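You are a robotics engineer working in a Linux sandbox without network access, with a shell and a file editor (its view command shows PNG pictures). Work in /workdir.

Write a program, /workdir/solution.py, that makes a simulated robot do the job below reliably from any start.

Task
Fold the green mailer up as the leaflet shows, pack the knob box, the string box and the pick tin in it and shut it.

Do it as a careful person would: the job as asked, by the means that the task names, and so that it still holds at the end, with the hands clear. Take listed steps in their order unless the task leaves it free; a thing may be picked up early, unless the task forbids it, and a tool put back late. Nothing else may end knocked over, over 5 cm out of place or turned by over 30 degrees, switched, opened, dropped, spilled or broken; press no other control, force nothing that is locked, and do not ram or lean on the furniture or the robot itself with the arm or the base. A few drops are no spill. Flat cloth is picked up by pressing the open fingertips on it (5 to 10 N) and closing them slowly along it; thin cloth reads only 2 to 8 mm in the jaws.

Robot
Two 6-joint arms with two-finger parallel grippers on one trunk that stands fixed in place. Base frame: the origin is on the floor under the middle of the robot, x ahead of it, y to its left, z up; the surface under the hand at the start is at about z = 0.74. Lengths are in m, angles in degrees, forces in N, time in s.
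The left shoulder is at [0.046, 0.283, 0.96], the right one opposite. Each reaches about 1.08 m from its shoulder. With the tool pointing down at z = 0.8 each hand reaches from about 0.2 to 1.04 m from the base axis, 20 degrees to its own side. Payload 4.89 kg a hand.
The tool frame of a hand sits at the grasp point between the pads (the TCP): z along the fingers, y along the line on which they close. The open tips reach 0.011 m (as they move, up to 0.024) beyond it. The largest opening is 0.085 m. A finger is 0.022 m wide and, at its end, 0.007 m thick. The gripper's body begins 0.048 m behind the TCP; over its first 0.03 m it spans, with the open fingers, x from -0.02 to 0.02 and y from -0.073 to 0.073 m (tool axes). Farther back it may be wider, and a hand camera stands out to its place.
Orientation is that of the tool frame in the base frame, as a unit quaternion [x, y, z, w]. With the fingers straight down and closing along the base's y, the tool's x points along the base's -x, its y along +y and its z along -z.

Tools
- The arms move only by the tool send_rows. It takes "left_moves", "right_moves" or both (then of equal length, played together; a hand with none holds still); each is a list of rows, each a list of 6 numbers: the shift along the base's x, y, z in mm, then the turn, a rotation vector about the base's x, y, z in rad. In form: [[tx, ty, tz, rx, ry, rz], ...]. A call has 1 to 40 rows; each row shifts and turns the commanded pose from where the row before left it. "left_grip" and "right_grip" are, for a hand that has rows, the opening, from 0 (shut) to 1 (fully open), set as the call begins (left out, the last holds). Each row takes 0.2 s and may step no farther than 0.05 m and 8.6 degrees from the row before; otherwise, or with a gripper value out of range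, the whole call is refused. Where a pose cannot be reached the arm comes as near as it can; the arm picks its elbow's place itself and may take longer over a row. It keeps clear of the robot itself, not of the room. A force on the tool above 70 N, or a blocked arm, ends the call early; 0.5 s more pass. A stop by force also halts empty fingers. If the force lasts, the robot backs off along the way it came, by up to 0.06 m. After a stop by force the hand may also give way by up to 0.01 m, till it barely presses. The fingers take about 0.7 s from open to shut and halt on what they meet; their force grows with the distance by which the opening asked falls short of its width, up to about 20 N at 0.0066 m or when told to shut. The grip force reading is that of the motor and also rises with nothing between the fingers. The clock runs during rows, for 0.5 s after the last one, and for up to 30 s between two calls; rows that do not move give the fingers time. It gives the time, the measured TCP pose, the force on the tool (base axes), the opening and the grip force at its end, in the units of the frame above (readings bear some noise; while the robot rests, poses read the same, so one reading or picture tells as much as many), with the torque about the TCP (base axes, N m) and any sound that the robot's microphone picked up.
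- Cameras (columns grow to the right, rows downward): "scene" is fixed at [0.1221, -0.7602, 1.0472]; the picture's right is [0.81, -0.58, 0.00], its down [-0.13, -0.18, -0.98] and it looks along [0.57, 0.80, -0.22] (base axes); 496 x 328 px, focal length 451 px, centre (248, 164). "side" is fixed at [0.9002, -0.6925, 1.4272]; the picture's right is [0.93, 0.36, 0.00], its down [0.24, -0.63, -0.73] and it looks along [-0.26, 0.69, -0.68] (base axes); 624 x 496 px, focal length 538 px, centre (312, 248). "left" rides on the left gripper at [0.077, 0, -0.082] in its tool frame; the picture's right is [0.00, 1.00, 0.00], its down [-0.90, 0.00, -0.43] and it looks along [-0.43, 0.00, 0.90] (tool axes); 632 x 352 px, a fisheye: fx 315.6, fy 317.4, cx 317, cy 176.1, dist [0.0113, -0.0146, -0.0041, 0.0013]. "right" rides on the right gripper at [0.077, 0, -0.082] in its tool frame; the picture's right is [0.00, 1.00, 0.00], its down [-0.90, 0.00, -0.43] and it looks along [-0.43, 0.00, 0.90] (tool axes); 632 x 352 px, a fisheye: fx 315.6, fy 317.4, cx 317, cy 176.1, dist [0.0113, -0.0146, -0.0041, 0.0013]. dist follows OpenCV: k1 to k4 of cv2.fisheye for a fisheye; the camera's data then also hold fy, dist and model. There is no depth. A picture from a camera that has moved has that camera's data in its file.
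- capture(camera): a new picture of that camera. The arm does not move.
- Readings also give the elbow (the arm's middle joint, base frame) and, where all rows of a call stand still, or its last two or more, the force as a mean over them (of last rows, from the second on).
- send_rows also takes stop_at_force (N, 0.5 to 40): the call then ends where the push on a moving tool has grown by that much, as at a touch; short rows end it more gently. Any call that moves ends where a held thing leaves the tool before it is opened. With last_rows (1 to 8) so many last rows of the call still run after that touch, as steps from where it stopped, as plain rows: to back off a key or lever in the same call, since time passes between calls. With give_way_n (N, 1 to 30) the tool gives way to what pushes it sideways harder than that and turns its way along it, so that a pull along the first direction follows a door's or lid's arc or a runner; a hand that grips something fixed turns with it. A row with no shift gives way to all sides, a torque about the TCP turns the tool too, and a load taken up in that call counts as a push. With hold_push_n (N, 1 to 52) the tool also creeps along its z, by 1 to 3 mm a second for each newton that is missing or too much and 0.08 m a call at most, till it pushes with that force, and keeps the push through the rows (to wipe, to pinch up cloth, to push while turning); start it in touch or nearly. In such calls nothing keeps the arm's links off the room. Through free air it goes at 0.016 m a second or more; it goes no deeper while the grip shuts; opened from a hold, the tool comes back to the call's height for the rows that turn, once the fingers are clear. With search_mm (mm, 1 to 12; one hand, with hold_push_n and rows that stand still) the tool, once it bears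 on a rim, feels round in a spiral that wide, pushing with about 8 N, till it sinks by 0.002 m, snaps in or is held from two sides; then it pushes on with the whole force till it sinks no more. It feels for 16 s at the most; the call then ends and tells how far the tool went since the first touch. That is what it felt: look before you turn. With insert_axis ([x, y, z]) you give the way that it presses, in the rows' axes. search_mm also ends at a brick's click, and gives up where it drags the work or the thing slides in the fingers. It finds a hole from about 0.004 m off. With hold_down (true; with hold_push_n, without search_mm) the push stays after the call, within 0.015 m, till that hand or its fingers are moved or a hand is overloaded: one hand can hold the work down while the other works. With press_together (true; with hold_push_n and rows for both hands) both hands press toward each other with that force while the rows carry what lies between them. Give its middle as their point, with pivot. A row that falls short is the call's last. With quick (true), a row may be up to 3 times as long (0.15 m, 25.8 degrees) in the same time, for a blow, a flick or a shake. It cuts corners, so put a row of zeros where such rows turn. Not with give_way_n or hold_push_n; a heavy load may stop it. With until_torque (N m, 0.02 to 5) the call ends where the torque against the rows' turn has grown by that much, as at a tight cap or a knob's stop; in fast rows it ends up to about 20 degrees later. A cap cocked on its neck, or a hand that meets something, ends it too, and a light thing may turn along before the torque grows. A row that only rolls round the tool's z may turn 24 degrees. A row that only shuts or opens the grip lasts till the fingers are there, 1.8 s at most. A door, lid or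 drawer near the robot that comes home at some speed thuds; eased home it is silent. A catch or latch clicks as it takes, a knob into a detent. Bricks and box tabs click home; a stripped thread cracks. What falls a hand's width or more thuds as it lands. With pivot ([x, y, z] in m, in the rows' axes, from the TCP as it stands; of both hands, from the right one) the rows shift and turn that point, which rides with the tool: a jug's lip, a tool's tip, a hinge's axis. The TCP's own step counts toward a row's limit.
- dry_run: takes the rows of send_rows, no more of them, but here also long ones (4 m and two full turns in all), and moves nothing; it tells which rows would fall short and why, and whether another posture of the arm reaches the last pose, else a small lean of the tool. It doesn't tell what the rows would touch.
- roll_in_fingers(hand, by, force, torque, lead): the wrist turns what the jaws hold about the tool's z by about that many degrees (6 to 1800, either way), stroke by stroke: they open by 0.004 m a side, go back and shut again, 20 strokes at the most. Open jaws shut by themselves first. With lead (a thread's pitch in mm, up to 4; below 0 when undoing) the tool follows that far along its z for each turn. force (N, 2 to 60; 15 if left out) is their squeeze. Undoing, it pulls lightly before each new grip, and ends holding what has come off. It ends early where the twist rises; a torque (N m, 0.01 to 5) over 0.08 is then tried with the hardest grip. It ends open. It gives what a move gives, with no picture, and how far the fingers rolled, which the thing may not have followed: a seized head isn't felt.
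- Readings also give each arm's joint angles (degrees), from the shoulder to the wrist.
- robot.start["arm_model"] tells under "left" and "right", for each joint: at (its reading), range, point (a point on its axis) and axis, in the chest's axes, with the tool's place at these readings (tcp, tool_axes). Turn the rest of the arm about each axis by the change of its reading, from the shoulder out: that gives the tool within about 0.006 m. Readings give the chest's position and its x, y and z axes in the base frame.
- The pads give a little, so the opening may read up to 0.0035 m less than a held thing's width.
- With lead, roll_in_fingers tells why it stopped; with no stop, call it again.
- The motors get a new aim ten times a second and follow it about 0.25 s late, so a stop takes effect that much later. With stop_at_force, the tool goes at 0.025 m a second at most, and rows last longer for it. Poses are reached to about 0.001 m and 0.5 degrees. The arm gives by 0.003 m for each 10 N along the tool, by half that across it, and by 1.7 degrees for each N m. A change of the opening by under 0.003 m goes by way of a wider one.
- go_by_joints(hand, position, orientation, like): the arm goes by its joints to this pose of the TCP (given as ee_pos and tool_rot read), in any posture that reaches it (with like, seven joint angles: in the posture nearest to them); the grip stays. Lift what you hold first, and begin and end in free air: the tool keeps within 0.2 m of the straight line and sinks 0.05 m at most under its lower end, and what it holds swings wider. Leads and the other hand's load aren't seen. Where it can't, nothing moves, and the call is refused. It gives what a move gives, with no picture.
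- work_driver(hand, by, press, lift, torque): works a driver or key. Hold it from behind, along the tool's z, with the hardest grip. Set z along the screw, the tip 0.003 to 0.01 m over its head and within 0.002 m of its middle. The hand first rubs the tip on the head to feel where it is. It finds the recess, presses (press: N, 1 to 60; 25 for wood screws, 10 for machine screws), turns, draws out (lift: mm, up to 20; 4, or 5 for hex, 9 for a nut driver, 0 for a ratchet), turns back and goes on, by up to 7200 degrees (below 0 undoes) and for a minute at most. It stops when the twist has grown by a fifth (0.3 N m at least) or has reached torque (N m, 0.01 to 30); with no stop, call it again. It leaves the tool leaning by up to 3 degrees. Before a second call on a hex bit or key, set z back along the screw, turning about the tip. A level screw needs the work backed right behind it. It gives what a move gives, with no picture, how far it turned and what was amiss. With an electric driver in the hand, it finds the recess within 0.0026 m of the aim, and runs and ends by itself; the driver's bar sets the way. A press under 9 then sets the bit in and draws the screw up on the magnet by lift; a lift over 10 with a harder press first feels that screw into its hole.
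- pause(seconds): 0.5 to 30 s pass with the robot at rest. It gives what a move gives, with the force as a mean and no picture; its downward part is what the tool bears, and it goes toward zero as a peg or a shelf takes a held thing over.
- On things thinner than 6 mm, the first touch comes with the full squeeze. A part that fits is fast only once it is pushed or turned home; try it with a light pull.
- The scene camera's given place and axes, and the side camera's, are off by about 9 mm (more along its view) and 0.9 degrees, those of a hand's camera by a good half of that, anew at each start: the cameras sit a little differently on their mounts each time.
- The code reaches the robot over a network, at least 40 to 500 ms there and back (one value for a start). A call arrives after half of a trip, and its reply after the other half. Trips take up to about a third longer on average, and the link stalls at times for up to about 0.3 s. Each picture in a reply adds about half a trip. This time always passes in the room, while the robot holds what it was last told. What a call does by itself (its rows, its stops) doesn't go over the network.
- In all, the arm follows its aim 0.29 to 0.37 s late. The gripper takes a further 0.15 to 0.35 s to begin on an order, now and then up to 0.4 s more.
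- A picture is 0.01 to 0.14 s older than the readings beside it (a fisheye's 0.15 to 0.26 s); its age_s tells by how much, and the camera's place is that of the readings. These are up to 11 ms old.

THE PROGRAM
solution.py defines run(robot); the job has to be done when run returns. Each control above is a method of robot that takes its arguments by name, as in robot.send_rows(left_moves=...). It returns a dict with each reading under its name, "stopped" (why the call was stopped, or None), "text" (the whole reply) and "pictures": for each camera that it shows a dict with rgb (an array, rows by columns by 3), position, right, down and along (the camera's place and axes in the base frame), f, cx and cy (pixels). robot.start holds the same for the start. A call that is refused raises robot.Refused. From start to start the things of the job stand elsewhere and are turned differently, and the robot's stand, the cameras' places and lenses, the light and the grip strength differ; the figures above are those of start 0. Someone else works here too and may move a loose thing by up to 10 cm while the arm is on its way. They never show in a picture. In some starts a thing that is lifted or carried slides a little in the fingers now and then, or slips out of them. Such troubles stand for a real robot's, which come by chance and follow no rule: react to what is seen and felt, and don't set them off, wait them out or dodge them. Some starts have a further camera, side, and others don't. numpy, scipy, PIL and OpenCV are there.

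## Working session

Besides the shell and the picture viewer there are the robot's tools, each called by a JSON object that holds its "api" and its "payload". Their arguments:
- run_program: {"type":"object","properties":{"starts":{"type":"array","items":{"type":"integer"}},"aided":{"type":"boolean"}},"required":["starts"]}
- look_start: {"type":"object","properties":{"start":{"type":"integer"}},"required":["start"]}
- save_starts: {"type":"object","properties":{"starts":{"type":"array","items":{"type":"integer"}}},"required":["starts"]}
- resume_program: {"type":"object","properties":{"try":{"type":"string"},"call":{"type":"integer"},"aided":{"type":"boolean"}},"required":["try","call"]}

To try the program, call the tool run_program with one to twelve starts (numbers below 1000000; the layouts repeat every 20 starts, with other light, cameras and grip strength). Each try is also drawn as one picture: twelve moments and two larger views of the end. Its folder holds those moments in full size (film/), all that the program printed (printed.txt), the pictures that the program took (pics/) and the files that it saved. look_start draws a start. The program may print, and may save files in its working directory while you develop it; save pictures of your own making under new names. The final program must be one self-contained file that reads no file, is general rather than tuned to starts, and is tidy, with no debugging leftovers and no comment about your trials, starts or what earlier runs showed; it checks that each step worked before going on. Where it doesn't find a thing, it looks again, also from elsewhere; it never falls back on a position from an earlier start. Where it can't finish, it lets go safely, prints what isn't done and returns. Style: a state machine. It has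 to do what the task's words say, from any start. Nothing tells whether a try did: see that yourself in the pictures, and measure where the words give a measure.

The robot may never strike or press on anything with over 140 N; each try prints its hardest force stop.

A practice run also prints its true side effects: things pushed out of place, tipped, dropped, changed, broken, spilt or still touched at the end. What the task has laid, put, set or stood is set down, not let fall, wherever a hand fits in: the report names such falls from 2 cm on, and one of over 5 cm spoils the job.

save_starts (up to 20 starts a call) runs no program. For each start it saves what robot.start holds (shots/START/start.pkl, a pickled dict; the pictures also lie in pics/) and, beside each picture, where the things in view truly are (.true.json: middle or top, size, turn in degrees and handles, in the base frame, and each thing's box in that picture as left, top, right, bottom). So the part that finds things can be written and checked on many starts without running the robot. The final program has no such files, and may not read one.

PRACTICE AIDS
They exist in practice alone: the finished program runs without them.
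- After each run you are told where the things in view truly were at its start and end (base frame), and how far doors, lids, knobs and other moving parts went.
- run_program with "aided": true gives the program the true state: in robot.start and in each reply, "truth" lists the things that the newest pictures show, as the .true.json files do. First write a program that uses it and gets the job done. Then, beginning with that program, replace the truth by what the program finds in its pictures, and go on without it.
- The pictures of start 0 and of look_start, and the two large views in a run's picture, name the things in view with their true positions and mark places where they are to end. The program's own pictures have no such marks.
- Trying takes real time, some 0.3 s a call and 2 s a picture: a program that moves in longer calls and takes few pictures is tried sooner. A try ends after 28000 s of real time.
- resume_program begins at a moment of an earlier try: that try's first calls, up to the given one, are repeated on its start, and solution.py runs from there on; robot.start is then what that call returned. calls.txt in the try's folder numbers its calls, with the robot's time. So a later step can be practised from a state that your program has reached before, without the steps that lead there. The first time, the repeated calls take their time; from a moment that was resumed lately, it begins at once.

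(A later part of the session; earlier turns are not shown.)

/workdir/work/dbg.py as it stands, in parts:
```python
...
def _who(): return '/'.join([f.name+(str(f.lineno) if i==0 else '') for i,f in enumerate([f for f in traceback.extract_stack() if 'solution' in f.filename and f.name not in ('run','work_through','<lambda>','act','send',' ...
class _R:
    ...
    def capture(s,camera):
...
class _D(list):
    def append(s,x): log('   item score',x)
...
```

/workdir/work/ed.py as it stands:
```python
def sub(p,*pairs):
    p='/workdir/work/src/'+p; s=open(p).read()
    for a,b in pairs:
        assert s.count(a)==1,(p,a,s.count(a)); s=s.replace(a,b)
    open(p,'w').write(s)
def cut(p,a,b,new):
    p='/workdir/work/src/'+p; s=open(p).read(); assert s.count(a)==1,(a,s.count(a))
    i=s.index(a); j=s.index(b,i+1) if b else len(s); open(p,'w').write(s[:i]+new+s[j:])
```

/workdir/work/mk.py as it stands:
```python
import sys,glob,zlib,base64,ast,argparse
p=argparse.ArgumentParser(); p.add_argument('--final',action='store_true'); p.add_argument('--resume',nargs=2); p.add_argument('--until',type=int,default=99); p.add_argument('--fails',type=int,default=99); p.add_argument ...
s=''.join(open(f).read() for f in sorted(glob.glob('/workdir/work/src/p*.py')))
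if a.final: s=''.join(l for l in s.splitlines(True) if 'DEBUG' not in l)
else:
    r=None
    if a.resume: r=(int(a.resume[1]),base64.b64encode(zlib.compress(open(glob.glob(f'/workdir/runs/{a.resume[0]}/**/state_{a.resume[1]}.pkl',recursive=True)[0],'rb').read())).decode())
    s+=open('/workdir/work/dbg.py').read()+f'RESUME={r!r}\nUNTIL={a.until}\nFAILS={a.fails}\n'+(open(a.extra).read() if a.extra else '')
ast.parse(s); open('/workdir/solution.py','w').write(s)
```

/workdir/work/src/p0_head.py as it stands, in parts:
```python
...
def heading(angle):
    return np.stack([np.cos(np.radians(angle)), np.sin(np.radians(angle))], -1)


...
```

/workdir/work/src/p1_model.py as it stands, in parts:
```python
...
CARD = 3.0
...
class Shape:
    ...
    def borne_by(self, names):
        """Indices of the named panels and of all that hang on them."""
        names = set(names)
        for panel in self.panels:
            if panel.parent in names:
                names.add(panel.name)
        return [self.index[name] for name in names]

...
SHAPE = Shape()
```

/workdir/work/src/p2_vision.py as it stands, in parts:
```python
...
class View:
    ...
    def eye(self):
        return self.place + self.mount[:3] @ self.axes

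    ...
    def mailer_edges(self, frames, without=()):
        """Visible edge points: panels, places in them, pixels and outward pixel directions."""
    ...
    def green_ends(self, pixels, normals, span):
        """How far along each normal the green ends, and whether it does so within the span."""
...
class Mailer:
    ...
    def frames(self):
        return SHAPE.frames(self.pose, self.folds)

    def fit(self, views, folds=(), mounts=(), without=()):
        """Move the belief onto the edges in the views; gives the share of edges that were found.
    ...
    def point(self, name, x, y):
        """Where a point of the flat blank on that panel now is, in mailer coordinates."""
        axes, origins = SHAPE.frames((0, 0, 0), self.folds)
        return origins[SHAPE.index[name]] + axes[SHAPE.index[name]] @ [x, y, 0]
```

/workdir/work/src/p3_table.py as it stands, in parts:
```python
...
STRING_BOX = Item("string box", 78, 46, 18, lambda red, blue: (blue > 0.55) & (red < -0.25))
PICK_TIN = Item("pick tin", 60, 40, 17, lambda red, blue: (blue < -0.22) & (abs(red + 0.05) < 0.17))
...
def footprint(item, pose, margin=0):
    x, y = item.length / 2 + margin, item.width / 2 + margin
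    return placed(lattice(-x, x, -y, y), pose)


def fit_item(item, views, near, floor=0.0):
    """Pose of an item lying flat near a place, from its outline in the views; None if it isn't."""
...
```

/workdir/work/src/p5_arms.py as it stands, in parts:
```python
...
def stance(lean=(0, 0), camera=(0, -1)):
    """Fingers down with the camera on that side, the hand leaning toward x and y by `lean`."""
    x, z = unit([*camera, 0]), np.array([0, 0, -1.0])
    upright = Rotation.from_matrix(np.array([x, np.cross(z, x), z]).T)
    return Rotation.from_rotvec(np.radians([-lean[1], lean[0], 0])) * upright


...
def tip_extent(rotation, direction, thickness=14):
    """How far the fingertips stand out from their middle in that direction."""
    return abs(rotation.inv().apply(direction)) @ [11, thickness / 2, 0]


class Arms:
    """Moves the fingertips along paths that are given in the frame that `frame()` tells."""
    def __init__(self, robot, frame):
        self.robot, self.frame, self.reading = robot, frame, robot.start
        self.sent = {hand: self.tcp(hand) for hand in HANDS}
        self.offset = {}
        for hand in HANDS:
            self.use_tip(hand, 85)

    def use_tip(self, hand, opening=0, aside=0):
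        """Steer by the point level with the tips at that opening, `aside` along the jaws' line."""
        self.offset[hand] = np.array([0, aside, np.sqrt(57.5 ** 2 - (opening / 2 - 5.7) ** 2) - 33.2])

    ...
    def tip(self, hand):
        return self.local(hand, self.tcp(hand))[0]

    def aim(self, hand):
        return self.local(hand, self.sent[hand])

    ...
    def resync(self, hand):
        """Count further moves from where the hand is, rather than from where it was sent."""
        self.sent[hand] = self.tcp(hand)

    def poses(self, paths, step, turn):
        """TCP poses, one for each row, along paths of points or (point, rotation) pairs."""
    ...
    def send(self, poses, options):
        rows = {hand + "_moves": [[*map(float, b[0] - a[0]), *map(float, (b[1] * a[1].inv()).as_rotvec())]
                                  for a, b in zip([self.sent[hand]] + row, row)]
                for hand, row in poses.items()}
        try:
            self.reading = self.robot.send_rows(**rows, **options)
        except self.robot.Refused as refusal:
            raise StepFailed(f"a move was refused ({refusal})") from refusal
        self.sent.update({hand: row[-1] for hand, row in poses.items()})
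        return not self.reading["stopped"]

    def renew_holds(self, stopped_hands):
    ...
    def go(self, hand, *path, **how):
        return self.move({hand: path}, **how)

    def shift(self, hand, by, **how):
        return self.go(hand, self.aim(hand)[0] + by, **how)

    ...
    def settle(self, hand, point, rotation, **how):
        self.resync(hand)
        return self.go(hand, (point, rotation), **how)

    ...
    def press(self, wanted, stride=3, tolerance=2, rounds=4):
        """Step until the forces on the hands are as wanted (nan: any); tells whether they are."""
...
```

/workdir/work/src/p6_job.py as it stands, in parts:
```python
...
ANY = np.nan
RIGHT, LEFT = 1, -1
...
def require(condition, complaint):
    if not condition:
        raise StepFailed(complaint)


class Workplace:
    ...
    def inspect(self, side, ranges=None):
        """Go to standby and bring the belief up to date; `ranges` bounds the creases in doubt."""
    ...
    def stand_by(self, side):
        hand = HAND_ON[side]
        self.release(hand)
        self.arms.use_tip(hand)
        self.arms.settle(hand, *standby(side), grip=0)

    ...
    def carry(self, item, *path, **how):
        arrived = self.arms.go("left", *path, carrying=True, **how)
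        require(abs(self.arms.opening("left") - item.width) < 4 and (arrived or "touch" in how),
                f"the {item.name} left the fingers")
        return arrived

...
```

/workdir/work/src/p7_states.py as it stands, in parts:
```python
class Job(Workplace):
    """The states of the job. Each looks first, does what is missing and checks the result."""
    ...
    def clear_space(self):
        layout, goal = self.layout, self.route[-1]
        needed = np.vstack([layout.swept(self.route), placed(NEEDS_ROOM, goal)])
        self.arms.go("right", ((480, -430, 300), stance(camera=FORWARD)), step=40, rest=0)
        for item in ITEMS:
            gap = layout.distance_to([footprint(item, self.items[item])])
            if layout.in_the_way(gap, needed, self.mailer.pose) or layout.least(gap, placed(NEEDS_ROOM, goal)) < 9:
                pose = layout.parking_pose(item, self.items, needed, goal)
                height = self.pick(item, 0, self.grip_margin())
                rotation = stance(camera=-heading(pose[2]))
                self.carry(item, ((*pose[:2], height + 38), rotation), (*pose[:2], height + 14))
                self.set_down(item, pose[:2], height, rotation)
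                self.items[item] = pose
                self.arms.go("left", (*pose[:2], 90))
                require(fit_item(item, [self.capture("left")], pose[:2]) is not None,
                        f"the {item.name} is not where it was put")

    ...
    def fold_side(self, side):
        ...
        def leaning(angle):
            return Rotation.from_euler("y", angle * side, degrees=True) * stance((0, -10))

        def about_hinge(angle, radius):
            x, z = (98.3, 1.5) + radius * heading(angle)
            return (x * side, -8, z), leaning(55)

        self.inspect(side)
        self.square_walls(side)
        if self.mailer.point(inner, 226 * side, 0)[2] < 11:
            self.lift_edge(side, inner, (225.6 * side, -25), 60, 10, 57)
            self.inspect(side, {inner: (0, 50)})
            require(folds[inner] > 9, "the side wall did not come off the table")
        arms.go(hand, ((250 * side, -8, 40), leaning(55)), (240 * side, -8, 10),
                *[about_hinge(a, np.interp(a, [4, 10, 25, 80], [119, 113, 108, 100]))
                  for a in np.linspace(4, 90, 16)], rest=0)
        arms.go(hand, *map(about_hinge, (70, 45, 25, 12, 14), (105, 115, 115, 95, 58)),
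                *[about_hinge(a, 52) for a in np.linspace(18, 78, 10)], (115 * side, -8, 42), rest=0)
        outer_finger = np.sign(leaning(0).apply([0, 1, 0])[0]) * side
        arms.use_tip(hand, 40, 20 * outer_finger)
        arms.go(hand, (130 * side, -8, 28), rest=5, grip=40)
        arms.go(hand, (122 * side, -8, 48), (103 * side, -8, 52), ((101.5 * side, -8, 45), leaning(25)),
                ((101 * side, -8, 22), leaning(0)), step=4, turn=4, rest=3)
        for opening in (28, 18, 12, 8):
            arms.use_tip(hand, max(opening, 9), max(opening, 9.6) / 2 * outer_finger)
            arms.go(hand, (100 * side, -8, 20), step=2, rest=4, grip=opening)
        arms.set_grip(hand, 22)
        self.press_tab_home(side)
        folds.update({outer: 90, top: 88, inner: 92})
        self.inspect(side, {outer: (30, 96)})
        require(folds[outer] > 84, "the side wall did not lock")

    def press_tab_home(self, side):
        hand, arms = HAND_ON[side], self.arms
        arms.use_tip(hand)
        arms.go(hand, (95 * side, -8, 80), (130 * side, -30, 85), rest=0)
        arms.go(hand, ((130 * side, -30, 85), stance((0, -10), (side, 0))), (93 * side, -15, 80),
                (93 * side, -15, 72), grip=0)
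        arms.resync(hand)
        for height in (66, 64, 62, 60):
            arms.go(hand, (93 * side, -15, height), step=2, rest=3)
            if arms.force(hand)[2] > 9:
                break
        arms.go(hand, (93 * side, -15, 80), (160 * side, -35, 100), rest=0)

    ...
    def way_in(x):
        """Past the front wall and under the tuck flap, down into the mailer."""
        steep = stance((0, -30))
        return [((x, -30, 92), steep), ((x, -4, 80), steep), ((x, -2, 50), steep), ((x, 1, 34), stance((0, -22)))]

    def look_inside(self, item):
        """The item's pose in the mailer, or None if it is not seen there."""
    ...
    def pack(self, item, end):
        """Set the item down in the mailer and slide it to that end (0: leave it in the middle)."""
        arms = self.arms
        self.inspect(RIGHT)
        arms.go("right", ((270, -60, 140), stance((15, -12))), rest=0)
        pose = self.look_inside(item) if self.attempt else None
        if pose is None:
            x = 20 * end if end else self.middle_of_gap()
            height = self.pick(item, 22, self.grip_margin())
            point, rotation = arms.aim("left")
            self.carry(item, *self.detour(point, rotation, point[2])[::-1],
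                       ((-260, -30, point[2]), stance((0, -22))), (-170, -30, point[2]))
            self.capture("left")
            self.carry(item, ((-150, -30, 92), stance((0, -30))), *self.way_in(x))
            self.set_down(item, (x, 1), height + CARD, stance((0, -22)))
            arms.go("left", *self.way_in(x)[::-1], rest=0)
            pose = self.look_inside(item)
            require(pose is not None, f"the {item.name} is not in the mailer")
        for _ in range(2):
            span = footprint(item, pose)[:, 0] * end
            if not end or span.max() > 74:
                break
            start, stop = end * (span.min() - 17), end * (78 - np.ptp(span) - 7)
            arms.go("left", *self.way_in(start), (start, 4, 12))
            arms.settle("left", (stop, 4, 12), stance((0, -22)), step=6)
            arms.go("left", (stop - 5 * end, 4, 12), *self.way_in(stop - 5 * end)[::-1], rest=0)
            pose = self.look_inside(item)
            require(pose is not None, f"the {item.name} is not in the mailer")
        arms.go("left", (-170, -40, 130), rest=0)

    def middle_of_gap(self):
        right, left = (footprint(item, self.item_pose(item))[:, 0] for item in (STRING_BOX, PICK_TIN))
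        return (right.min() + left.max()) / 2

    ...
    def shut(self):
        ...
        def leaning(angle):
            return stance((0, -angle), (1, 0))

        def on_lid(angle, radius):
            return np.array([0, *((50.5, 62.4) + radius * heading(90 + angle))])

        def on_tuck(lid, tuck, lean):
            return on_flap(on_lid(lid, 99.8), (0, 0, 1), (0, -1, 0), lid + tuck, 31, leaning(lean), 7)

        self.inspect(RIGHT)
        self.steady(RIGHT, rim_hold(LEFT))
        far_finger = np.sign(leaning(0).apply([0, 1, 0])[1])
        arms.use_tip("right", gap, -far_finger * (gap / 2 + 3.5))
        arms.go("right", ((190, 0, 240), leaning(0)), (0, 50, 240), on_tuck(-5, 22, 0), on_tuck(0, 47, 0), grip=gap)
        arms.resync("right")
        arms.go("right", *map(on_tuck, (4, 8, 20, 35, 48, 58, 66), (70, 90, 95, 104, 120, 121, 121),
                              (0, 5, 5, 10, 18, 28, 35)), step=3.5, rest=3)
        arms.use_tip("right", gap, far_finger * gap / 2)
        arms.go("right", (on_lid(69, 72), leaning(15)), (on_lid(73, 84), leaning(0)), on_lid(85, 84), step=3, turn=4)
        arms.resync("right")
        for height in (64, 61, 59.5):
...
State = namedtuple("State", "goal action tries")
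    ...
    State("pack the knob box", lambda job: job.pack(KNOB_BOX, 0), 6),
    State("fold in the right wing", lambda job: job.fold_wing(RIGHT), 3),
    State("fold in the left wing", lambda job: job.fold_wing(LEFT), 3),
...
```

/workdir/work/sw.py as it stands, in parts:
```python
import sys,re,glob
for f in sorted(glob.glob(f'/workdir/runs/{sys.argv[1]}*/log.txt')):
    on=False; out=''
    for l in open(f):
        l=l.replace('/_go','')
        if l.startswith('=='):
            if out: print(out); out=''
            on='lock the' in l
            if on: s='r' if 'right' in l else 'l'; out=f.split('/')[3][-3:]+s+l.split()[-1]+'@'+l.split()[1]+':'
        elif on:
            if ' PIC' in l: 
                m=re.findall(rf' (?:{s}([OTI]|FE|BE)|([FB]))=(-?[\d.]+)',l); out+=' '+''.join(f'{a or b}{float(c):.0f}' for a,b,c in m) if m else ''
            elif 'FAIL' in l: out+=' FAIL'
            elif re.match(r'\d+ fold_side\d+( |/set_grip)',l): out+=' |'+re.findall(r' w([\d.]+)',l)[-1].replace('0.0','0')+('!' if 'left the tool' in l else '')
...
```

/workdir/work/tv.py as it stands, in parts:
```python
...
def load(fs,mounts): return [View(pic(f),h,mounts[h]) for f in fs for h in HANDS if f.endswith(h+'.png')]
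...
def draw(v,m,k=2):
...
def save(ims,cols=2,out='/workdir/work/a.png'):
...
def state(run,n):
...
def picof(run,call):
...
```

```bash
cd /workdir; python - <<'E'
import json
d=json.load(open('shots/0/pics/000_side.true.json'))
print([k for k in d])
for t in d['things']:
    if t['name'] in ('green mailer','knob box','pick tin','string box') or 'lid' == t['name'][-3:] or 'tuck' in t['name'] or 'left inner' in t['name']: print(t)
print([t['name'] for t in d['things']])
E
cat work/src/p3_table.py | sed -n 1,149p
```

```text
['time_s', 'things']
{'name': 'green mailer', 'centre': [0.695, -0.131, 0.741], 'size': [0.196, 0.103, 0.003], 'yaw': 134.0, 'tilt': 0, 'foot_top_z': [0.74, 0.743], 'box': [269, 260, 373, 361]}
{'name': 'knob box', 'centre': [0.563, 0.145, 0.751], 'size': [0.074, 0.044, 0.022], 'yaw': 85.0, 'tilt': 0, 'foot_top_z': [0.74, 0.762], 'box': [289, 176, 323, 209]}
{'name': 'string box', 'centre': [0.674, 0.119, 0.749], 'size': [0.078, 0.046, 0.018], 'yaw': 151.0, 'tilt': 0, 'foot_top_z': [0.74, 0.758], 'box': [332, 196, 375, 230]}
{'name': 'pick tin', 'centre': [0.766, 0.03, 0.748], 'size': [0.06, 0.04, 0.017], 'yaw': 64.0, 'tilt': 0, 'foot_top_z': [0.74, 0.757], 'box': [367, 238, 404, 267]}
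{'name': 'green mailer lid', 'centre': [0.578, -0.244, 0.741], 'moves': 'turns', 'axis': [-0.69, 0.72, 0.0], 'pivot': [0.614, -0.209, 0.741], 'now': -0.0, 'shut_open': [90.0, 0.0], 'box': [189, 289, 272, 390]}
{'name': 'green mailer tuck flap', 'centre': [0.523, -0.297, 0.741], 'handles': [[0.509, -0.31, 0.741]], 'moves': 'turns', 'axis': [-0.69, 0.72, 0.0], 'pivot': [0.542, -0.278, 0.741], 'now': -0.0, 'shut_open': [90.0, 0.0], 'box': [152, 313, 207, 396]}
['green mailer', 'knob box', 'green mailer inside', 'string box', 'pick tin', 'green mailer left lid wing', 'tailpiece', 'saddle bridge', 'thumbwheel', 'green mailer left back ear', 'dome knob', 'green mailer lid', 'thumbwheel', 'green mailer tuck flap', 'dome knob', 'thumbwheel block']


# ---------------------------------------------------------------- seeing the table

class Plan:
    """A top view of the table, put together from several views."""

    CELL, CORNER, SIZE = 4.0, np.array([80.0, -720.0]), (280, 340)

    def __init__(self, views):
        self.views = views
        self.grid = self.CORNER + self.CELL * np.dstack(np.meshgrid(*map(np.arange, self.SIZE)))

    def layers(self, images, height=0.0):
        """Each view's image laid on the plane at that height, and where that view is clear."""
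        points = np.dstack([self.grid, np.full(self.grid.shape[:2], height)])
        pixels = [view.project(points) for view in self.views]
        return (np.array([sample(np.float32(image), p) for image, p in zip(images, pixels)]),
                np.array([sample(view.clear, p) > 0.99 for view, p in zip(self.views, pixels)]))

    def share(self, masks, height=0.0):
        values, clear = self.layers(masks, height)
        return np.float32((values * clear).sum(0) / np.maximum(clear.sum(0), 1))

    def at(self, image, points):
        return sample(image, (points - self.CORNER) / self.CELL)

    def find_blank(self):
        """Pose of the flat blank and how well its outline covers the green there (0 to 1)."""
        green = 2 * self.share([view.green for view in self.views], CARD) - 1
        reach = int(SHAPE.REACH / self.CELL)
        offsets = self.CELL * np.dstack(np.meshgrid(*[np.arange(-reach, reach + 1)] * 2))
        results = []
        for yaw in range(-180, 180, 3):
            inside = SHAPE.panel_at(unplaced(offsets, (0, 0, yaw))) != 255
            match = cv2.filter2D(green, -1, np.float32(inside / inside.sum()))
            _, best, _, (column, row) = cv2.minMaxLoc(match)
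            results.append((best, *self.grid[row, column], yaw))
        best = max(results)
        return np.array(best[1:]), best[0]

    def rise(self):
        """Slope toward brighter wood, as far as most views agree on it."""
        warmth, clear = self.layers([np.log(np.maximum(2 * v.rgb[..., 0] - v.rgb[..., 2], 30))
                                     for v in self.views])
        hidden = ~ndimage.binary_erosion(clear, np.ones((1, 5, 5)))
        return np.dstack([np.ma.median(np.ma.array(ndimage.gaussian_filter(
            warmth, (0, 1, 1), order), mask=hidden), 0).filled(0) for order in ((0, 0, 1), (0, 1, 0))])

    def find_corner(self, pose):
        """Pose of the table's near right corner (x away from the robot, y to its left)."""
        rise = np.float32(self.rise())
        steps = np.arange(-800, 600, self.CELL)
        offsets = np.dstack(np.meshgrid(steps, steps))
        results = []
        for yaw in range(-80, 81):
            frame = np.array([*pose[:2], yaw])
            inward = np.clip(self.at(rise, placed(offsets, frame))
                             @ heading([yaw, yaw + 90]).T, -0.06, 0.06)
            score = sum(ndimage.uniform_filter1d(inward[..., k], 151, k, origin=-75) for k in (0, 1))
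            least = unplaced(placed(SHAPE.points, pose), frame).min(0)
            _, best, _, (column, row) = cv2.minMaxLoc(score * np.all(offsets < least + 40, -1))
            results.append((best, *placed(offsets[row, column], frame), yaw))
        return np.array(max(results)[1:])

    def bare_wood(self):
        masks = []
        for view in self.views:
            red, blue = view.tint()
            palest = np.where(view.rgb[..., 0] > 245, 0.42, 0.24)
            masks.append((abs(red) < 0.22) & (blue - red < palest) & (blue > -0.3)
                         & (view.rgb[..., 0] > 0.45 * view.wood[0]))
        wood = self.layers(masks)[0].sum(0)
        pictured = self.layers([np.ones_like(mask) for mask in masks])[0].sum(0)
        return (wood > 0.3 * pictured) & (np.linalg.norm(self.rise(), axis=-1) < 0.05)

    def find_item(self, item):
        """Pose of the item where most of its colour shows, or None."""
        colour = self.share([item.colour(*view.tint()) for view in self.views], item.height * 0.8)
        spot = ndimage.gaussian_filter(colour, 4) - 1.5 * ndimage.gaussian_filter(colour, 12)
        for _ in range(3):
            _, best, _, (column, row) = cv2.minMaxLoc(spot)
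            pose = fit_item(item, self.views, self.grid[row, column]) if best > 0.04 else None
            if pose is not None:
                return pose
            cv2.circle(spot, (column, row), 10, 0, -1)
        return None


Item = namedtuple("Item", "name length width height colour")
STRING_BOX = Item("string box", 78, 46, 18, lambda red, blue: (blue > 0.55) & (red < -0.25))
PICK_TIN = Item("pick tin", 60, 40, 17, lambda red, blue: (blue < -0.22) & (abs(red + 0.05) < 0.17))
KNOB_BOX = Item("knob box", 74, 44, 22, lambda red, blue: (red > 0.2) & (blue > 0.05))
ITEMS = (STRING_BOX, PICK_TIN, KNOB_BOX)


def lattice(x0, x1, y0, y1, step=8):
    return np.array([(x, y) for x in np.linspace(x0, x1, 2 + int((x1 - x0) / step))
                     for y in np.linspace(y0, y1, 2 + int((y1 - y0) / step))])


def footprint(item, pose, margin=0):
    x, y = item.length / 2 + margin, item.width / 2 + margin
    return placed(lattice(-x, x, -y, y), pose)


def fit_item(item, views, near, floor=0.0):
    """Pose of an item lying flat near a place, from its outline in the views; None if it isn't."""
    sides = np.repeat([(1, 0), (-1, 0), (0, 1), (0, -1)], 7, 0)
    size = np.array([item.length, item.width]) / 2
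    rim = (sides + sides[:, ::-1] * np.tile(np.linspace(-0.75, 0.75, 7), 4)[:, None]) * size
    corner = np.asarray(near) - 90
    patch = np.dstack([*np.meshgrid(*(corner[:, None] + np.arange(181))),
                       np.full((181, 181), floor + item.height)])
    seen = []
    for view in views:
        pixels = view.project(patch)
        clear = sample(view.clear, pixels)
        if clear[60:120, 60:120].mean() > 0.6:
            colour = sample(np.float32(item.colour(*view.tint())), pixels)
            seen.append((view.eye(), np.dstack([np.log(sample(view.rgb, pixels) + 20), colour, clear])))

    def scores(shifts, yaw):
        total = weight = 1e-6
        outward = placed(sides, (0, 0, yaw))
        top = placed(rim, (*near, yaw)) + shifts[:, None]
        for eye, image in seen:
            facing = np.sum((eye[:2] - top) * outward, -1, keepdims=True) > 0
            edge = top + facing * (eye[:2] - top) * item.height / (eye[2] - floor) - corner
            inner, outer = sample(image, edge - 2 * outward), sample(image, edge + 2 * outward)
            contrast = np.tanh(np.linalg.norm((inner - outer)[..., :3], axis=-1) / 0.5)
            beyond = sample(image, edge + 4 * outward)[..., 3]
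            total = total + np.sum(contrast * (1 - 0.7 * beyond) * outer[..., 4], 1)
            weight = weight + np.sum(0.75 * outer[..., 4] + 0.25, 1)
        return total / weight

    if not seen:
        return None
    best = (0, 0, 0, 0)
    for span, step, turns in ((20, 2.5, range(0, 180, 6)), (2.5, 0.8, range(-5, 6))):
        shifts, results = lattice(-span, span, -span, span, step) + best[1:3], []
        for yaw in best[3] + np.array(turns):
            score = scores(shifts, yaw)
            results.append((score.max(), *shifts[score.argmax()], yaw))
        best = max(results)
    pose = np.array([*(near + np.array(best[1:3])), best[3]])
    coloured = max(sample(image, footprint(item, pose, -2) - corner)[:, 3].mean() for _, image in seen)
    DEBUG.append((round(float(best[0]), 2), round(float(coloured), 2)))
    return pose if best[0] > 0.35 and best[0] + coloured / 2 > 0.75 else None
```

View /workdir/start0/pics/000_side.png

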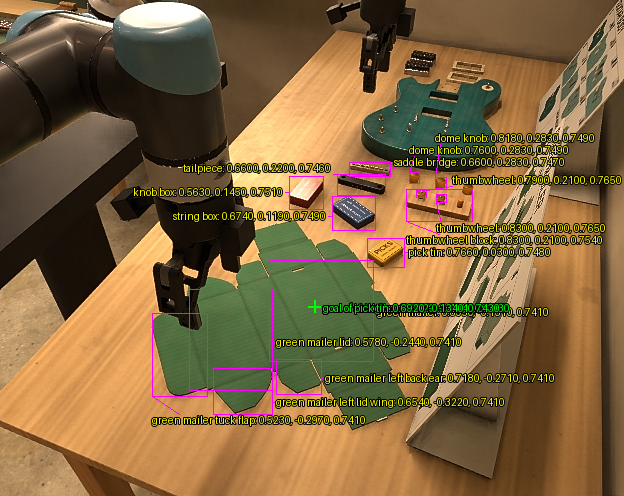

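```bash
cd /workdir; python - <<'E'
import json
d=json.load(open('shots/0/pics/000_side.true.json'))
for t in d['things']:
    if 'inside' in t['name']: print(t)
E
cd work; python sw.py 040 | cut -c1-420
```

```text
{'name': 'green mailer inside', 'top': [0.692, -0.134, 0.743], 'size': [0.152, 0.076], 'yaw': 134.0}
100r0@212: F87 F93B90 I18 |0 I30T12O77 |0 T6I18 |39.6 O88 |40.1 I59FE92T87F91 |28.4 O89T97 |20.5 I81T85FE89 |14.2 I102T77 |9.7 T79 |22.0 I100 t91.8,65./3 CLICK t91.7,64.7/7 t91.5,64.3/10 I92
100l0@276: |0 I51T12O66 |0 T1O77I26 |39.4 O88 |39.9 I128FE92T16 |28.6! |28.6 I138O90FE90 |20.1 I131T34 |13.5 I124T49 |10.2 I122T57 |21.9 T48BE90 t-93.3,65./4 t-93.,64.8/9 t-92.8,64.7/12 T29I81 FAIL
100l1@333: |0 O51 |0 O76FE91BE91 |40 O87 |40.5 I109T37 |28.0 I118O89T39 |18.2! |18.4 I126O90T41 |13.2 I123T51 |9.3 I120FE90T59 |22.1 T49BE90 t-93.6,65.3/4 t-93.4,65./8 t-93.1,64.7/10 T32I81 FAIL
100l2@386:
102r0@233: F83 F90B89 |0 I34T8O78 |0 T1I21 |39.6 O89 |40.6 I44T98 |28.0 I56O90FE93 |22.6 I68O89T94FE90 |19.2 I84T83 |18.0 I88T80 |22.3 I99T73 t92.4,66.2/2 t92.,65.8/6 t91.8,65.3/10 T53I57 FAIL
102r1@297:
103r0@223: T0 F82 F90B90 I18 |0.1 I29T10O79 |0.1 T4O77I19 |39.9 O88 |40.7 I44O90T99BE90 |28.3 I56FE94 |22.0 I73O89T90FE90 |18.5 I89T80 |9.8 CLICK I100O90 |21.9 I99 t91.8,65.1/4 t91.5,64.2/8 t91.5,63.7/11 I90
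103l0@285: |0 I13T29O77 |0 T17O78I7 |39.7 O90 |41.7 I42T99BE94 |28.7 I57 |23.0 I73T90FE92BE91 |18.5 I91T78 |9.5 I102FE90 |22.0 I100T80BE90 CLICK t-92.5,65./3 t-92.,64.5/6 t-91.4,64.2/8 I93
109r0@224: B82 F93B90 I18 |0.2 I32T14O76 |0.2 T6I18 |40 O88 |40.5 I50O89FE91T94BE91F91 |28.8 I57O90T99 |21.2 I80O89FE89T86 |13.4! |13.2 CLICK I99O90T80 |9.2 |21.9 BE90 t93.,65.1/4 t92.9,64.2/8 t92.3,63.7/12 I90
109l0@284: |0 I35T12O74 |0 T4O76I20 |40.2 O87 |40.2 I46O89T98 |28.1 I58O90T99 |21.5 I76O89FE89T89 |14.5 I101T72 |9.3 I106T75 |21.8 I100T79 CLICK t-92.8,64.7/5 I99
112r0@230: F78B80 F90B90 |0 I32T8O79 |0 T2I20 |39.8 O90 |41.0 I44FE92T99 |29.6 I55 |21.6 I77FE90T87 |15.5 I100T72BE91 |9.2 I111T69BE90 |22.5 I109 t92.9,66./4 t92.9,65.9/9
112l0@289: |0 I37T9O76 |0 T1O77I21 |39.5 O89 |40.4 I46T98 |28.0 I58O90T99 |21.4 I79O89T86 |12.2! |12.4 I99T80 |9.6 CLICK O90 |22.1 t-93.1,64.9/5 t-92.5,64.1/8 I92
114r0@183: T0 F84 F90B88 |0 I50T12O67 |0 T1O78I25 |39.8 O89 |40.9 I122T21BE89 |28.9 I135O90FE92T19 |20.1 I131T33FE90 |13.8 I125T47 |10.5 I123T54 |22.7 T45 t93.4,64.6/4 t93.3,64.4/7 t93.,64.1/11 T26I76 FAIL
114r1@252: FAIL
114r2@275:
```

```bash
cd /workdir/work; cat src/p2_vision.py; tail -5 ../runs/040_start103/printed.txt
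```

```text
# ---------------------------------------------------------------- pictures

def sample(image, pixels):
    """Image values at an array of (column, row) places; zero outside the image."""
    flat = np.ascontiguousarray(pixels, np.float32).reshape(len(pixels), -1, 2)
    values = cv2.remap(image, flat, None, cv2.INTER_LINEAR)
    return values.reshape(pixels.shape[:-1] + image.shape[2:])


def disc(size):
    return cv2.getStructuringElement(cv2.MORPH_ELLIPSE, (size, size))


class View:
    """One picture of a hand camera. `mount` corrects the camera's stated place and axes."""

    def __init__(self, picture, hand, mount):
        self.hand, self.mount = hand, mount
        self.place = np.array(picture["position"]) * 1000 - TABLE_TOP
        self.axes = np.array([picture["right"], picture["down"], picture["along"]], float)
        self.focal = np.array([picture["f"], picture["fy"]])
        self.centre = np.array([picture["cx"], picture["cy"]])
        self.lens = np.r_[picture["dist"][::-1], 1]
        self.rgb = cv2.GaussianBlur(np.asarray(picture["rgb"], np.float32), (0, 0), 0.6)
        r, g, b = cv2.split(self.rgb)
        other = np.maximum(r, b)
        self.green = np.clip(((g - other) / (g + other + 16) - 0.03) / 0.07, 0, 1)
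        warm = (r > g) & (g > 1.2 * b) & (r > 90) & (r < 250)
        self.wood = np.median(self.rgb[warm], 0) if warm.any() else np.array([220, 180, 120.0])
        self.card = g - np.float32(self.wood[1] / self.wood[0]) * r
        dark = np.uint8((np.maximum(g, other) < 75) & (self.green < 0.3) & (b < r + 12) & (r < 2 * g + 8))
        self.robot = cv2.dilate(cv2.morphologyEx(dark, cv2.MORPH_OPEN, disc(11)), disc(9))
        self.clear = np.pad(1 - self.robot[4:-4, 4:-4], 4).astype(np.float32)

    def tint(self):
        """Log ratios of red and of blue to green, less those of the table's wood."""
        level = np.log((self.rgb + 10) / np.float32(self.wood + 10))
        return level[..., 0] - level[..., 1], level[..., 2] - level[..., 1]

    def eye(self):
        return self.place + self.mount[:3] @ self.axes

    def project(self, points):
        axes = cv2.Rodrigues(np.radians(self.mount[3:]))[0] @ self.axes
        q = (points - self.eye()) @ axes.T
        angle = np.arctan2(np.hypot(q[..., 0], q[..., 1]), q[..., 2])
        radius = angle * np.polyval(self.lens, np.minimum(angle, 1.4) ** 2)
        return self.centre + self.focal * unit(q[..., :2]) * radius[..., None]

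    def mailer_edges(self, frames, without=()):
        """Visible edge points: panels, places in them, pixels and outward pixel directions."""
        owner, local, aside, along = SHAPE.edges(frames, self.eye())
        points = on_panels(frames, owner, local)
        pixels = self.project(points)
        normals = unit(self.project(points + along) - pixels)[:, ::-1] * [1, -1]
        normals *= np.sign(np.sum(normals * (self.project(points + aside) - pixels), 1))[:, None]
        keep = (sample(self.clear, pixels) > 0.99) & ~np.isin(owner, without)
        return owner[keep], local[keep], pixels[keep], normals[keep]

    def green_ends(self, pixels, normals, span):
        """How far along each normal the green ends, and whether it does so within the span."""
        steps = np.arange(-span - 2, span + 2.1, 0.5)
        line = pixels[:, None] + normals[:, None] * steps[:, None]
        card, green, clear = (sample(image, line) for image in (self.card, self.green, self.clear))
        steps = steps[4:-4]
        drop = np.maximum(card[:, 2:-6] - card[:, 6:-2], 0)
        valid = (green[:, :-8] > 0.6) & (green[:, 8:] < 0.5) & (clear[:, 8:] > 0.99)
        merit = drop * valid * np.exp(-(steps / span) ** 2)
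        weight = drop ** 2 * (abs(steps - steps[merit.argmax(1), None]) <= 1.5) + 1e-9
        return (weight * steps).sum(1) / weight.sum(1), merit.max(1) > 1.5


def on_panels(frames, owner, local):
    return frames[1][owner] + np.einsum("nij,nj->ni", frames[0][owner], local)


# ---------------------------------------------------------------- seeing the mailer

class Mailer:
    """Where the mailer is believed to be and how far each crease is folded."""

    def __init__(self, pose):
        self.pose = np.array(pose, float)
        self.folds = {}

    def frames(self):
        return SHAPE.frames(self.pose, self.folds)

    def fit(self, views, folds=(), mounts=(), without=()):
        """Move the belief onto the edges in the views; gives the share of edges that were found.

        `folds` names the creases, and `mounts` the camera corrections, that are adjusted too.
        """
        def read():
            return np.concatenate([self.pose, [self.folds.get(n, 0.0) for n in folds], *mounts])

        def write(values):
            self.pose = values[:3].copy()
            self.folds.update(zip(folds, values[3:]))
            for k, mount in enumerate(mounts):
                mount[:] = values[3 + len(folds) + 6 * k:][:6]

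        def misses(values, matches):
            write(values)
            frames = self.frames()
            return np.concatenate([np.sum((v.project(on_panels(frames, o, p)) - seen) * n, 1)
                                   for v, o, p, seen, n in matches])

        prior = values = read()
        spread = np.array([15, 15, 8] + [3] * len(folds) + [2, 2, 2, 0.3, 0.3, 0.3] * len(mounts))
        for span in (12, 7, 4, 2.5, 2.5):
            frames, matches, expected = self.frames(), [], 0
            for view in views:
                owner, local, pixels, normals = view.mailer_edges(frames, without)
                if len(owner):
                    shift, ok = view.green_ends(pixels, normals, span)
                    seen = pixels + normals * shift[:, None]
                    matches.append((view, owner[ok], local[ok], seen[ok], normals[ok]))
                    expected += len(owner)
            if sum(len(m[1]) for m in matches) < 25:
                write(prior)
                return 0.0
            miss = misses(values, matches)
            slopes = np.array([(misses(values + d, matches) - miss) / 0.02
                               for d in 0.02 * np.eye(len(values))]).T
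            step = np.zeros(len(values))
            for scale in np.geomspace(span, max(span / 8, 0.5), 6):
                weighted = slopes.T / (1 + ((miss + slopes @ step) / scale) ** 2)
                step = -np.linalg.solve(weighted @ slopes + np.diag(spread ** -2.0),
                                        weighted @ miss + (values - prior) / spread ** 2)
            values = values + step
            miss = misses(values, matches)
        return np.sum(abs(miss) < 1.5) / expected

    def measure(self, views, name, low, high):
        """Find a crease's angle by trying all in a range; tells whether its panels were seen."""
        before, borne, results = self.folds.get(name, 0.0), SHAPE.borne_by([name]), []
        for angle in np.arange(low, high + 1, 1.0 if len(borne) > 3 else 2.0):
            self.folds[name] = angle
            frames, overall, own = self.frames(), 0.0, 0.0
            for view in views:
                owner, _, pixels, normals = view.mailer_edges(frames)
                if len(pixels):
                    shift, ok = view.green_ends(pixels, normals, 3)
                    merit = ok * np.exp(-(shift / 3) ** 2) - 0.3
                    overall += merit.sum()
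                    own += merit[np.isin(owner, borne)].sum()
            results.append((overall, own, angle))
        _, score, angle = max(results)
        self.folds[name] = angle if score > 2 else before
        return score > 2

    def search(self, view, without=()):
        """Look for the mailer, folded as it is believed to be, all round its believed place."""
        frames = self.frames()
        owner, local, aside, _ = SHAPE.edges(frames, view.eye())
        keep = np.flatnonzero(~np.isin(owner, without))
        keep = keep[::1 + len(keep) // 90]
        probes = on_panels(frames, owner, local)[keep] + aside[keep] * np.array([-6, 6])[:, None, None]
        shifts, results = lattice(-120, 120, -120, 120), []
        for turn in range(-36, 37, 4):
            pose = self.pose + [0, 0, turn]
            moved = np.repeat(probes[None], len(shifts), 0)
            moved[..., :2] = placed(unplaced(probes[..., :2], self.pose), pose) + shifts[:, None, None]
            green = sample(view.green, view.project(moved))
            score = np.sum(green[:, 0] * (1.3 - green[:, 1]), 1)
            results.append((score.max(), *(pose + [*shifts[score.argmax()], 0])))
        self.pose = np.array(max(results)[1:])

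    def point(self, name, x, y):
        """Where a point of the flat blank on that panel now is, in mailer coordinates."""
        axes, origins = SHAPE.frames((0, 0, 0), self.folds)
        return origins[SHAPE.index[name]] + axes[SHAPE.index[name]] @ [x, y, 0]
Could not shut the lid: the lid does not stay shut.
undone []
```

```bash
cd /workdir/work; cat > t9.py <<'E'
from tv import *
run='040_start103'; ims=[]
for call in (470,501):
    m,mo=state(run,476); v=load([picof(run,call)],mo)
    m.folds.update({'lid':90,'tuck':90}); d=SHAPE.borne_by(['lid'])
    for k in range(3): print(round(m.fit(v,without=d),2),m.pose)
    m.folds.update({'front':88,'back':90})
    out=[]
    for a in range(66,96,2):
        m.folds.update({'lid':a,'tuck':180-a})
        o,_,p,n=v[0].mailer_edges(m.frames()); s,ok=v[0].green_ends(p,n,3); me=ok*np.exp(-(s/3)**2)-.3
        out.append((a,round(me.sum()),round(me[np.isin(o,d)].sum())))
    print(out); m.folds.update({'lid':90 if call==501 else 78,'tuck':90}); ims.append(draw(v[0],m,1))
save(ims)
E
python t9.py
```

```text
0.66 [ 485.5 -172.2  -88.5]
0.66 [ 485.5 -172.2  -88.5]
0.66 [ 485.5 -172.3  -88.5]
[(66, 49, -1), (68, 50, 0), (70, 51, 1), (72, 54, 4), (74, 57, 6), (76, 67, 15), (78, 76, 24), (80, 83, 30), (82, 83, 29), (84, 76, 21), (86, 72, 14), (88, 68, 9), (90, 61, 7), (92, 59, 5), (94, 62, 8)]
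0.68 [ 475.  -183.7  -94.7]
0.68 [ 475.  -183.7  -94.7]
0.68 [ 475.  -183.7  -94.7]
[(66, 69, 2), (68, 70, 3), (70, 71, 4), (72, 75, 7), (74, 79, 11), (76, 87, 18), (78, 97, 28), (80, 106, 36), (82, 105, 34), (84, 98, 25), (86, 93, 17), (88, 90, 13), (90, 82, 11), (92, 79, 8), (94, 82, 11)]
```

View /workdir/work/a.png

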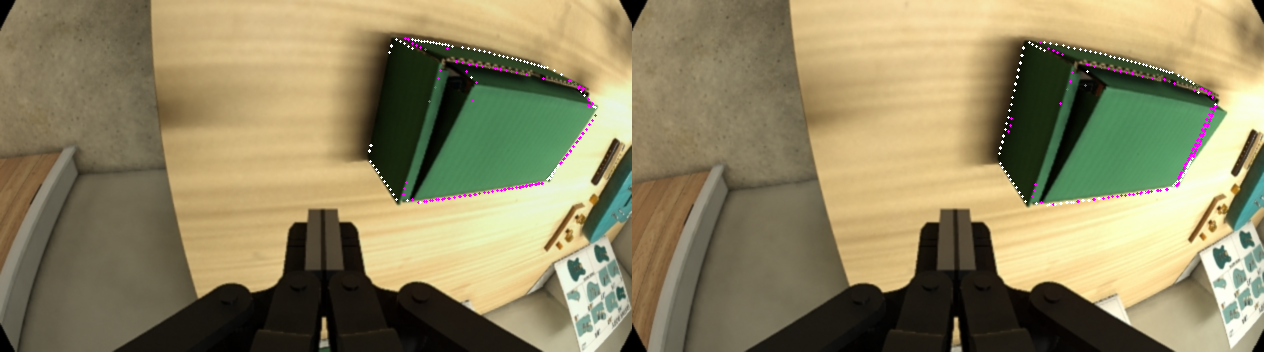

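```bash
cd /workdir/work; cp -r src bak/src_040; python - <<'E'
from ed import *
sub('p3_table.py',("def fit_item(item, views, near, floor=0.0):","def fit_item(item, views, near):"),("floor + item.height)])","item.height)])"),("item.height / (eye[2] - floor)","item.height / eye[2]"))
sub('p5_arms.py',("        self.offset = {}\n","        self.offset, self.clicks = {}, 0\n"),
("        self.sent.update({hand: row[-1] for hand, row in poses.items()})\n","        self.sent.update({hand: row[-1] for hand, row in poses.items()})\n        self.clicks += \"click\" in self.reading[\"text\"]\n"))
cut('p7_states.py',"        for opening in (28, 18, 12, 8):","    def press_tab_home",'''        clicks = arms.clicks
        for _ in range(3):  # Lift the tab over the floor, then draw it down into its slot.
            for opening, height in ((28, 21), (18, 25), (12, 28), (0, 28), (0, 17), (22, 20)):
                arms.use_tip(hand, max(opening, 9), max(opening, 9.6) / 2 * outer_finger)
                arms.go(hand, (100 * side, -8, height), step=2, rest=4, grip=opening)
            if arms.clicks > clicks:
                break
        self.press_tab_home(side)
        folds.update({outer: 90, top: 88, inner: 92} if arms.clicks > clicks else {top: 45, inner: 65})
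        self.inspect(side, {outer: (30, 96)})
        require(arms.clicks > clicks and folds[outer] > 84, "the side wall did not lock")

''')
sub('p7_states.py',
("""        if self.mailer.point(inner, 226 * side, 0)[2] < 11:
""","""        if folds.get(outer, 0) < 25 and self.mailer.point(inner, 226 * side, 0)[2] < 11:
"""),
("""        arms.go(hand, ((250 * side, -8, 40), leaning(55)), (240 * side, -8, 10),
                *[about_hinge(a, np.interp(a, [4, 10, 25, 80], [119, 113, 108, 100]))
                  for a in np.linspace(4, 90, 16)], rest=0)
        arms.go(hand, *map(about_hinge, (70, 45, 25, 12, 14), (105, 115, 115, 95, 58)),
""","""        arms.go(hand, ((250 * side, -8, 40), leaning(55)), rest=0)
        if folds.get(outer, 0) < 25:
            arms.go(hand, (240 * side, -8, 10),
                    *[about_hinge(a, np.interp(a, [4, 10, 25, 80], [119, 113, 108, 100]))
                      for a in np.linspace(4, 90, 16)], about_hinge(70, 105), about_hinge(45, 115), rest=0)
        arms.go(hand, *map(about_hinge, (25, 12, 14), (115, 95, 58)),
"""),
('''            self.capture("left")
            self.carry(item, ((-150''','''            self.carry(item, ((-150'''),
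)
cut('p7_states.py',"        for _ in range(2):\n            span = footprint","    def middle_of_gap",'''        square = stance((0, -22), heading(-90 - 11 * end))  # Sets the finger's sloping back along the item.
        for _ in range(2):
            if not end or pose[0] * end + item.width / 2 > 72:
                break
            start, stop = pose[0] - end * (item.width / 2 + 20), end * (65 - item.width)
            y = np.clip(pose[1] + 4, 0, 12)
            arms.go("left", *self.way_in(start), ((start, y, 12), square))
            arms.settle("left", (stop, y, 12), square, step=5)
            arms.go("left", (stop - 5 * end, y, 12), *self.way_in(stop - 5 * end)[::-1], rest=0)
            pose = self.pose_inside(item)

    def pose_inside(self, item):
        pose = self.look_inside(item)
        require(pose is not None, f"the {item.name} is not in the mailer")
        return pose

    def close_up(self):
        """Draw the outer items toward the middle one, for the lid's wings come down beside them."""
        arms, rotation = self.arms, stance((0, -22))
        for item, end in ((STRING_BOX, RIGHT), (PICK_TIN, LEFT)):
            for force in (5, 8, None):
                pose = self.pose_inside(item)
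                reach = (footprint(item, pose)[:, 0] * end).max()
                if reach < 76 or force is None:
                    break
                x, y = pose[0] - 10 * end, np.clip(pose[1] + 8, 0, 14)
                top = CARD + item.height + tip_extent(rotation, (0, 0, 1))
                arms.go("left", *self.way_in(x), (x, y, top + 7))
                arms.settle("left", (x, y, top - 1), rotation, step=3, rest=3)
                arms.press({"left": (ANY, ANY, force)}, tolerance=1.5)
                arms.shift("left", (end * (69 - reach), 0, 0), step=2)
                arms.go("left", arms.aim("left")[0] + (0, 0, 8), *self.way_in(x - 8 * end)[::-1], rest=0)
            require(reach < 82, f"the {item.name} lies in the way of the lid")
        arms.go("left", (-170, -40, 130), rest=0)

''')
sub('p7_states.py',
("""            pose = self.look_inside(item)
            require(pose is not None, f"the {item.name} is not in the mailer")
        square""","""            pose = self.pose_inside(item)
        square"""),
("""            pose = self.pose_inside(item)

    def pose_inside""","""            pose = self.pose_inside(item)
        arms.go("left", (-170, -40, 130), rest=0)

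    def pose_inside"""),
("""    State("fold in the right wing\"""","""    State("make room for the lid's wings", Job.close_up, 2),
    State("fold in the right wing\""""),
)
cut('p7_states.py',"        arms.use_tip(\"right\", gap, -far_finger","\n\nState = ",'''        if folds["lid"] < 60:
            arms.use_tip("right", gap, -far_finger * (gap / 2 + 3.5))
            arms.go("right", ((190, 0, 240), leaning(0)), (0, 50, 240), on_tuck(-5, 22, 0), on_tuck(0, 47, 0),
                    grip=gap)
            arms.resync("right")
            arms.go("right", *map(on_tuck, (4, 8, 20, 35, 48, 58, 66), (70, 90, 95, 104, 120, 121, 121),
                                  (0, 5, 5, 10, 18, 28, 35)), step=3.5, rest=3)
            arms.use_tip("right", gap, far_finger * gap / 2)
            arms.go("right", (on_lid(69, 72), leaning(15)), (on_lid(73, 84), leaning(0)), step=3, turn=4)
        else:
            arms.use_tip("right", gap, far_finger * gap / 2)
            arms.go("right", ((190, -33, 140), leaning(0)), (0, -33, 140), (0, -33, 115), grip=gap)
        arms.settle("right", (0, -33, 60), leaning(0), step=2, touch=12)
        down = arms.tip("right")[2] < 66
        arms.go("right", (0, -33, 80), (0, -33, 110), (130, -33, 125), step=15, rest=0)
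        self.stand_by(LEFT)
        folds.update({"front": 88, "back": 90, "lid": 90, "tuck": 115})
        self.inspect(RIGHT, {"lid": (0, 94)})
        require(down and folds["lid"] > 86, "the lid does not stay shut")
''')
E
cat > x1.py <<'E'
_og=Arms.go
def _go(s,hand,*p,**k):
    r=_og(s,hand,*p,**k); w=_who()
    if ('fold_side' in w or 'shut' in w) and not any(x in w for x in ('square','lift_edge','inspect','press_tab','steady','stand_by')): s.robot.capture(hand)
    return r
Arms.go=_go
E
python mk.py --fails 3 --extra x1.py
```

```text
(no output)
```

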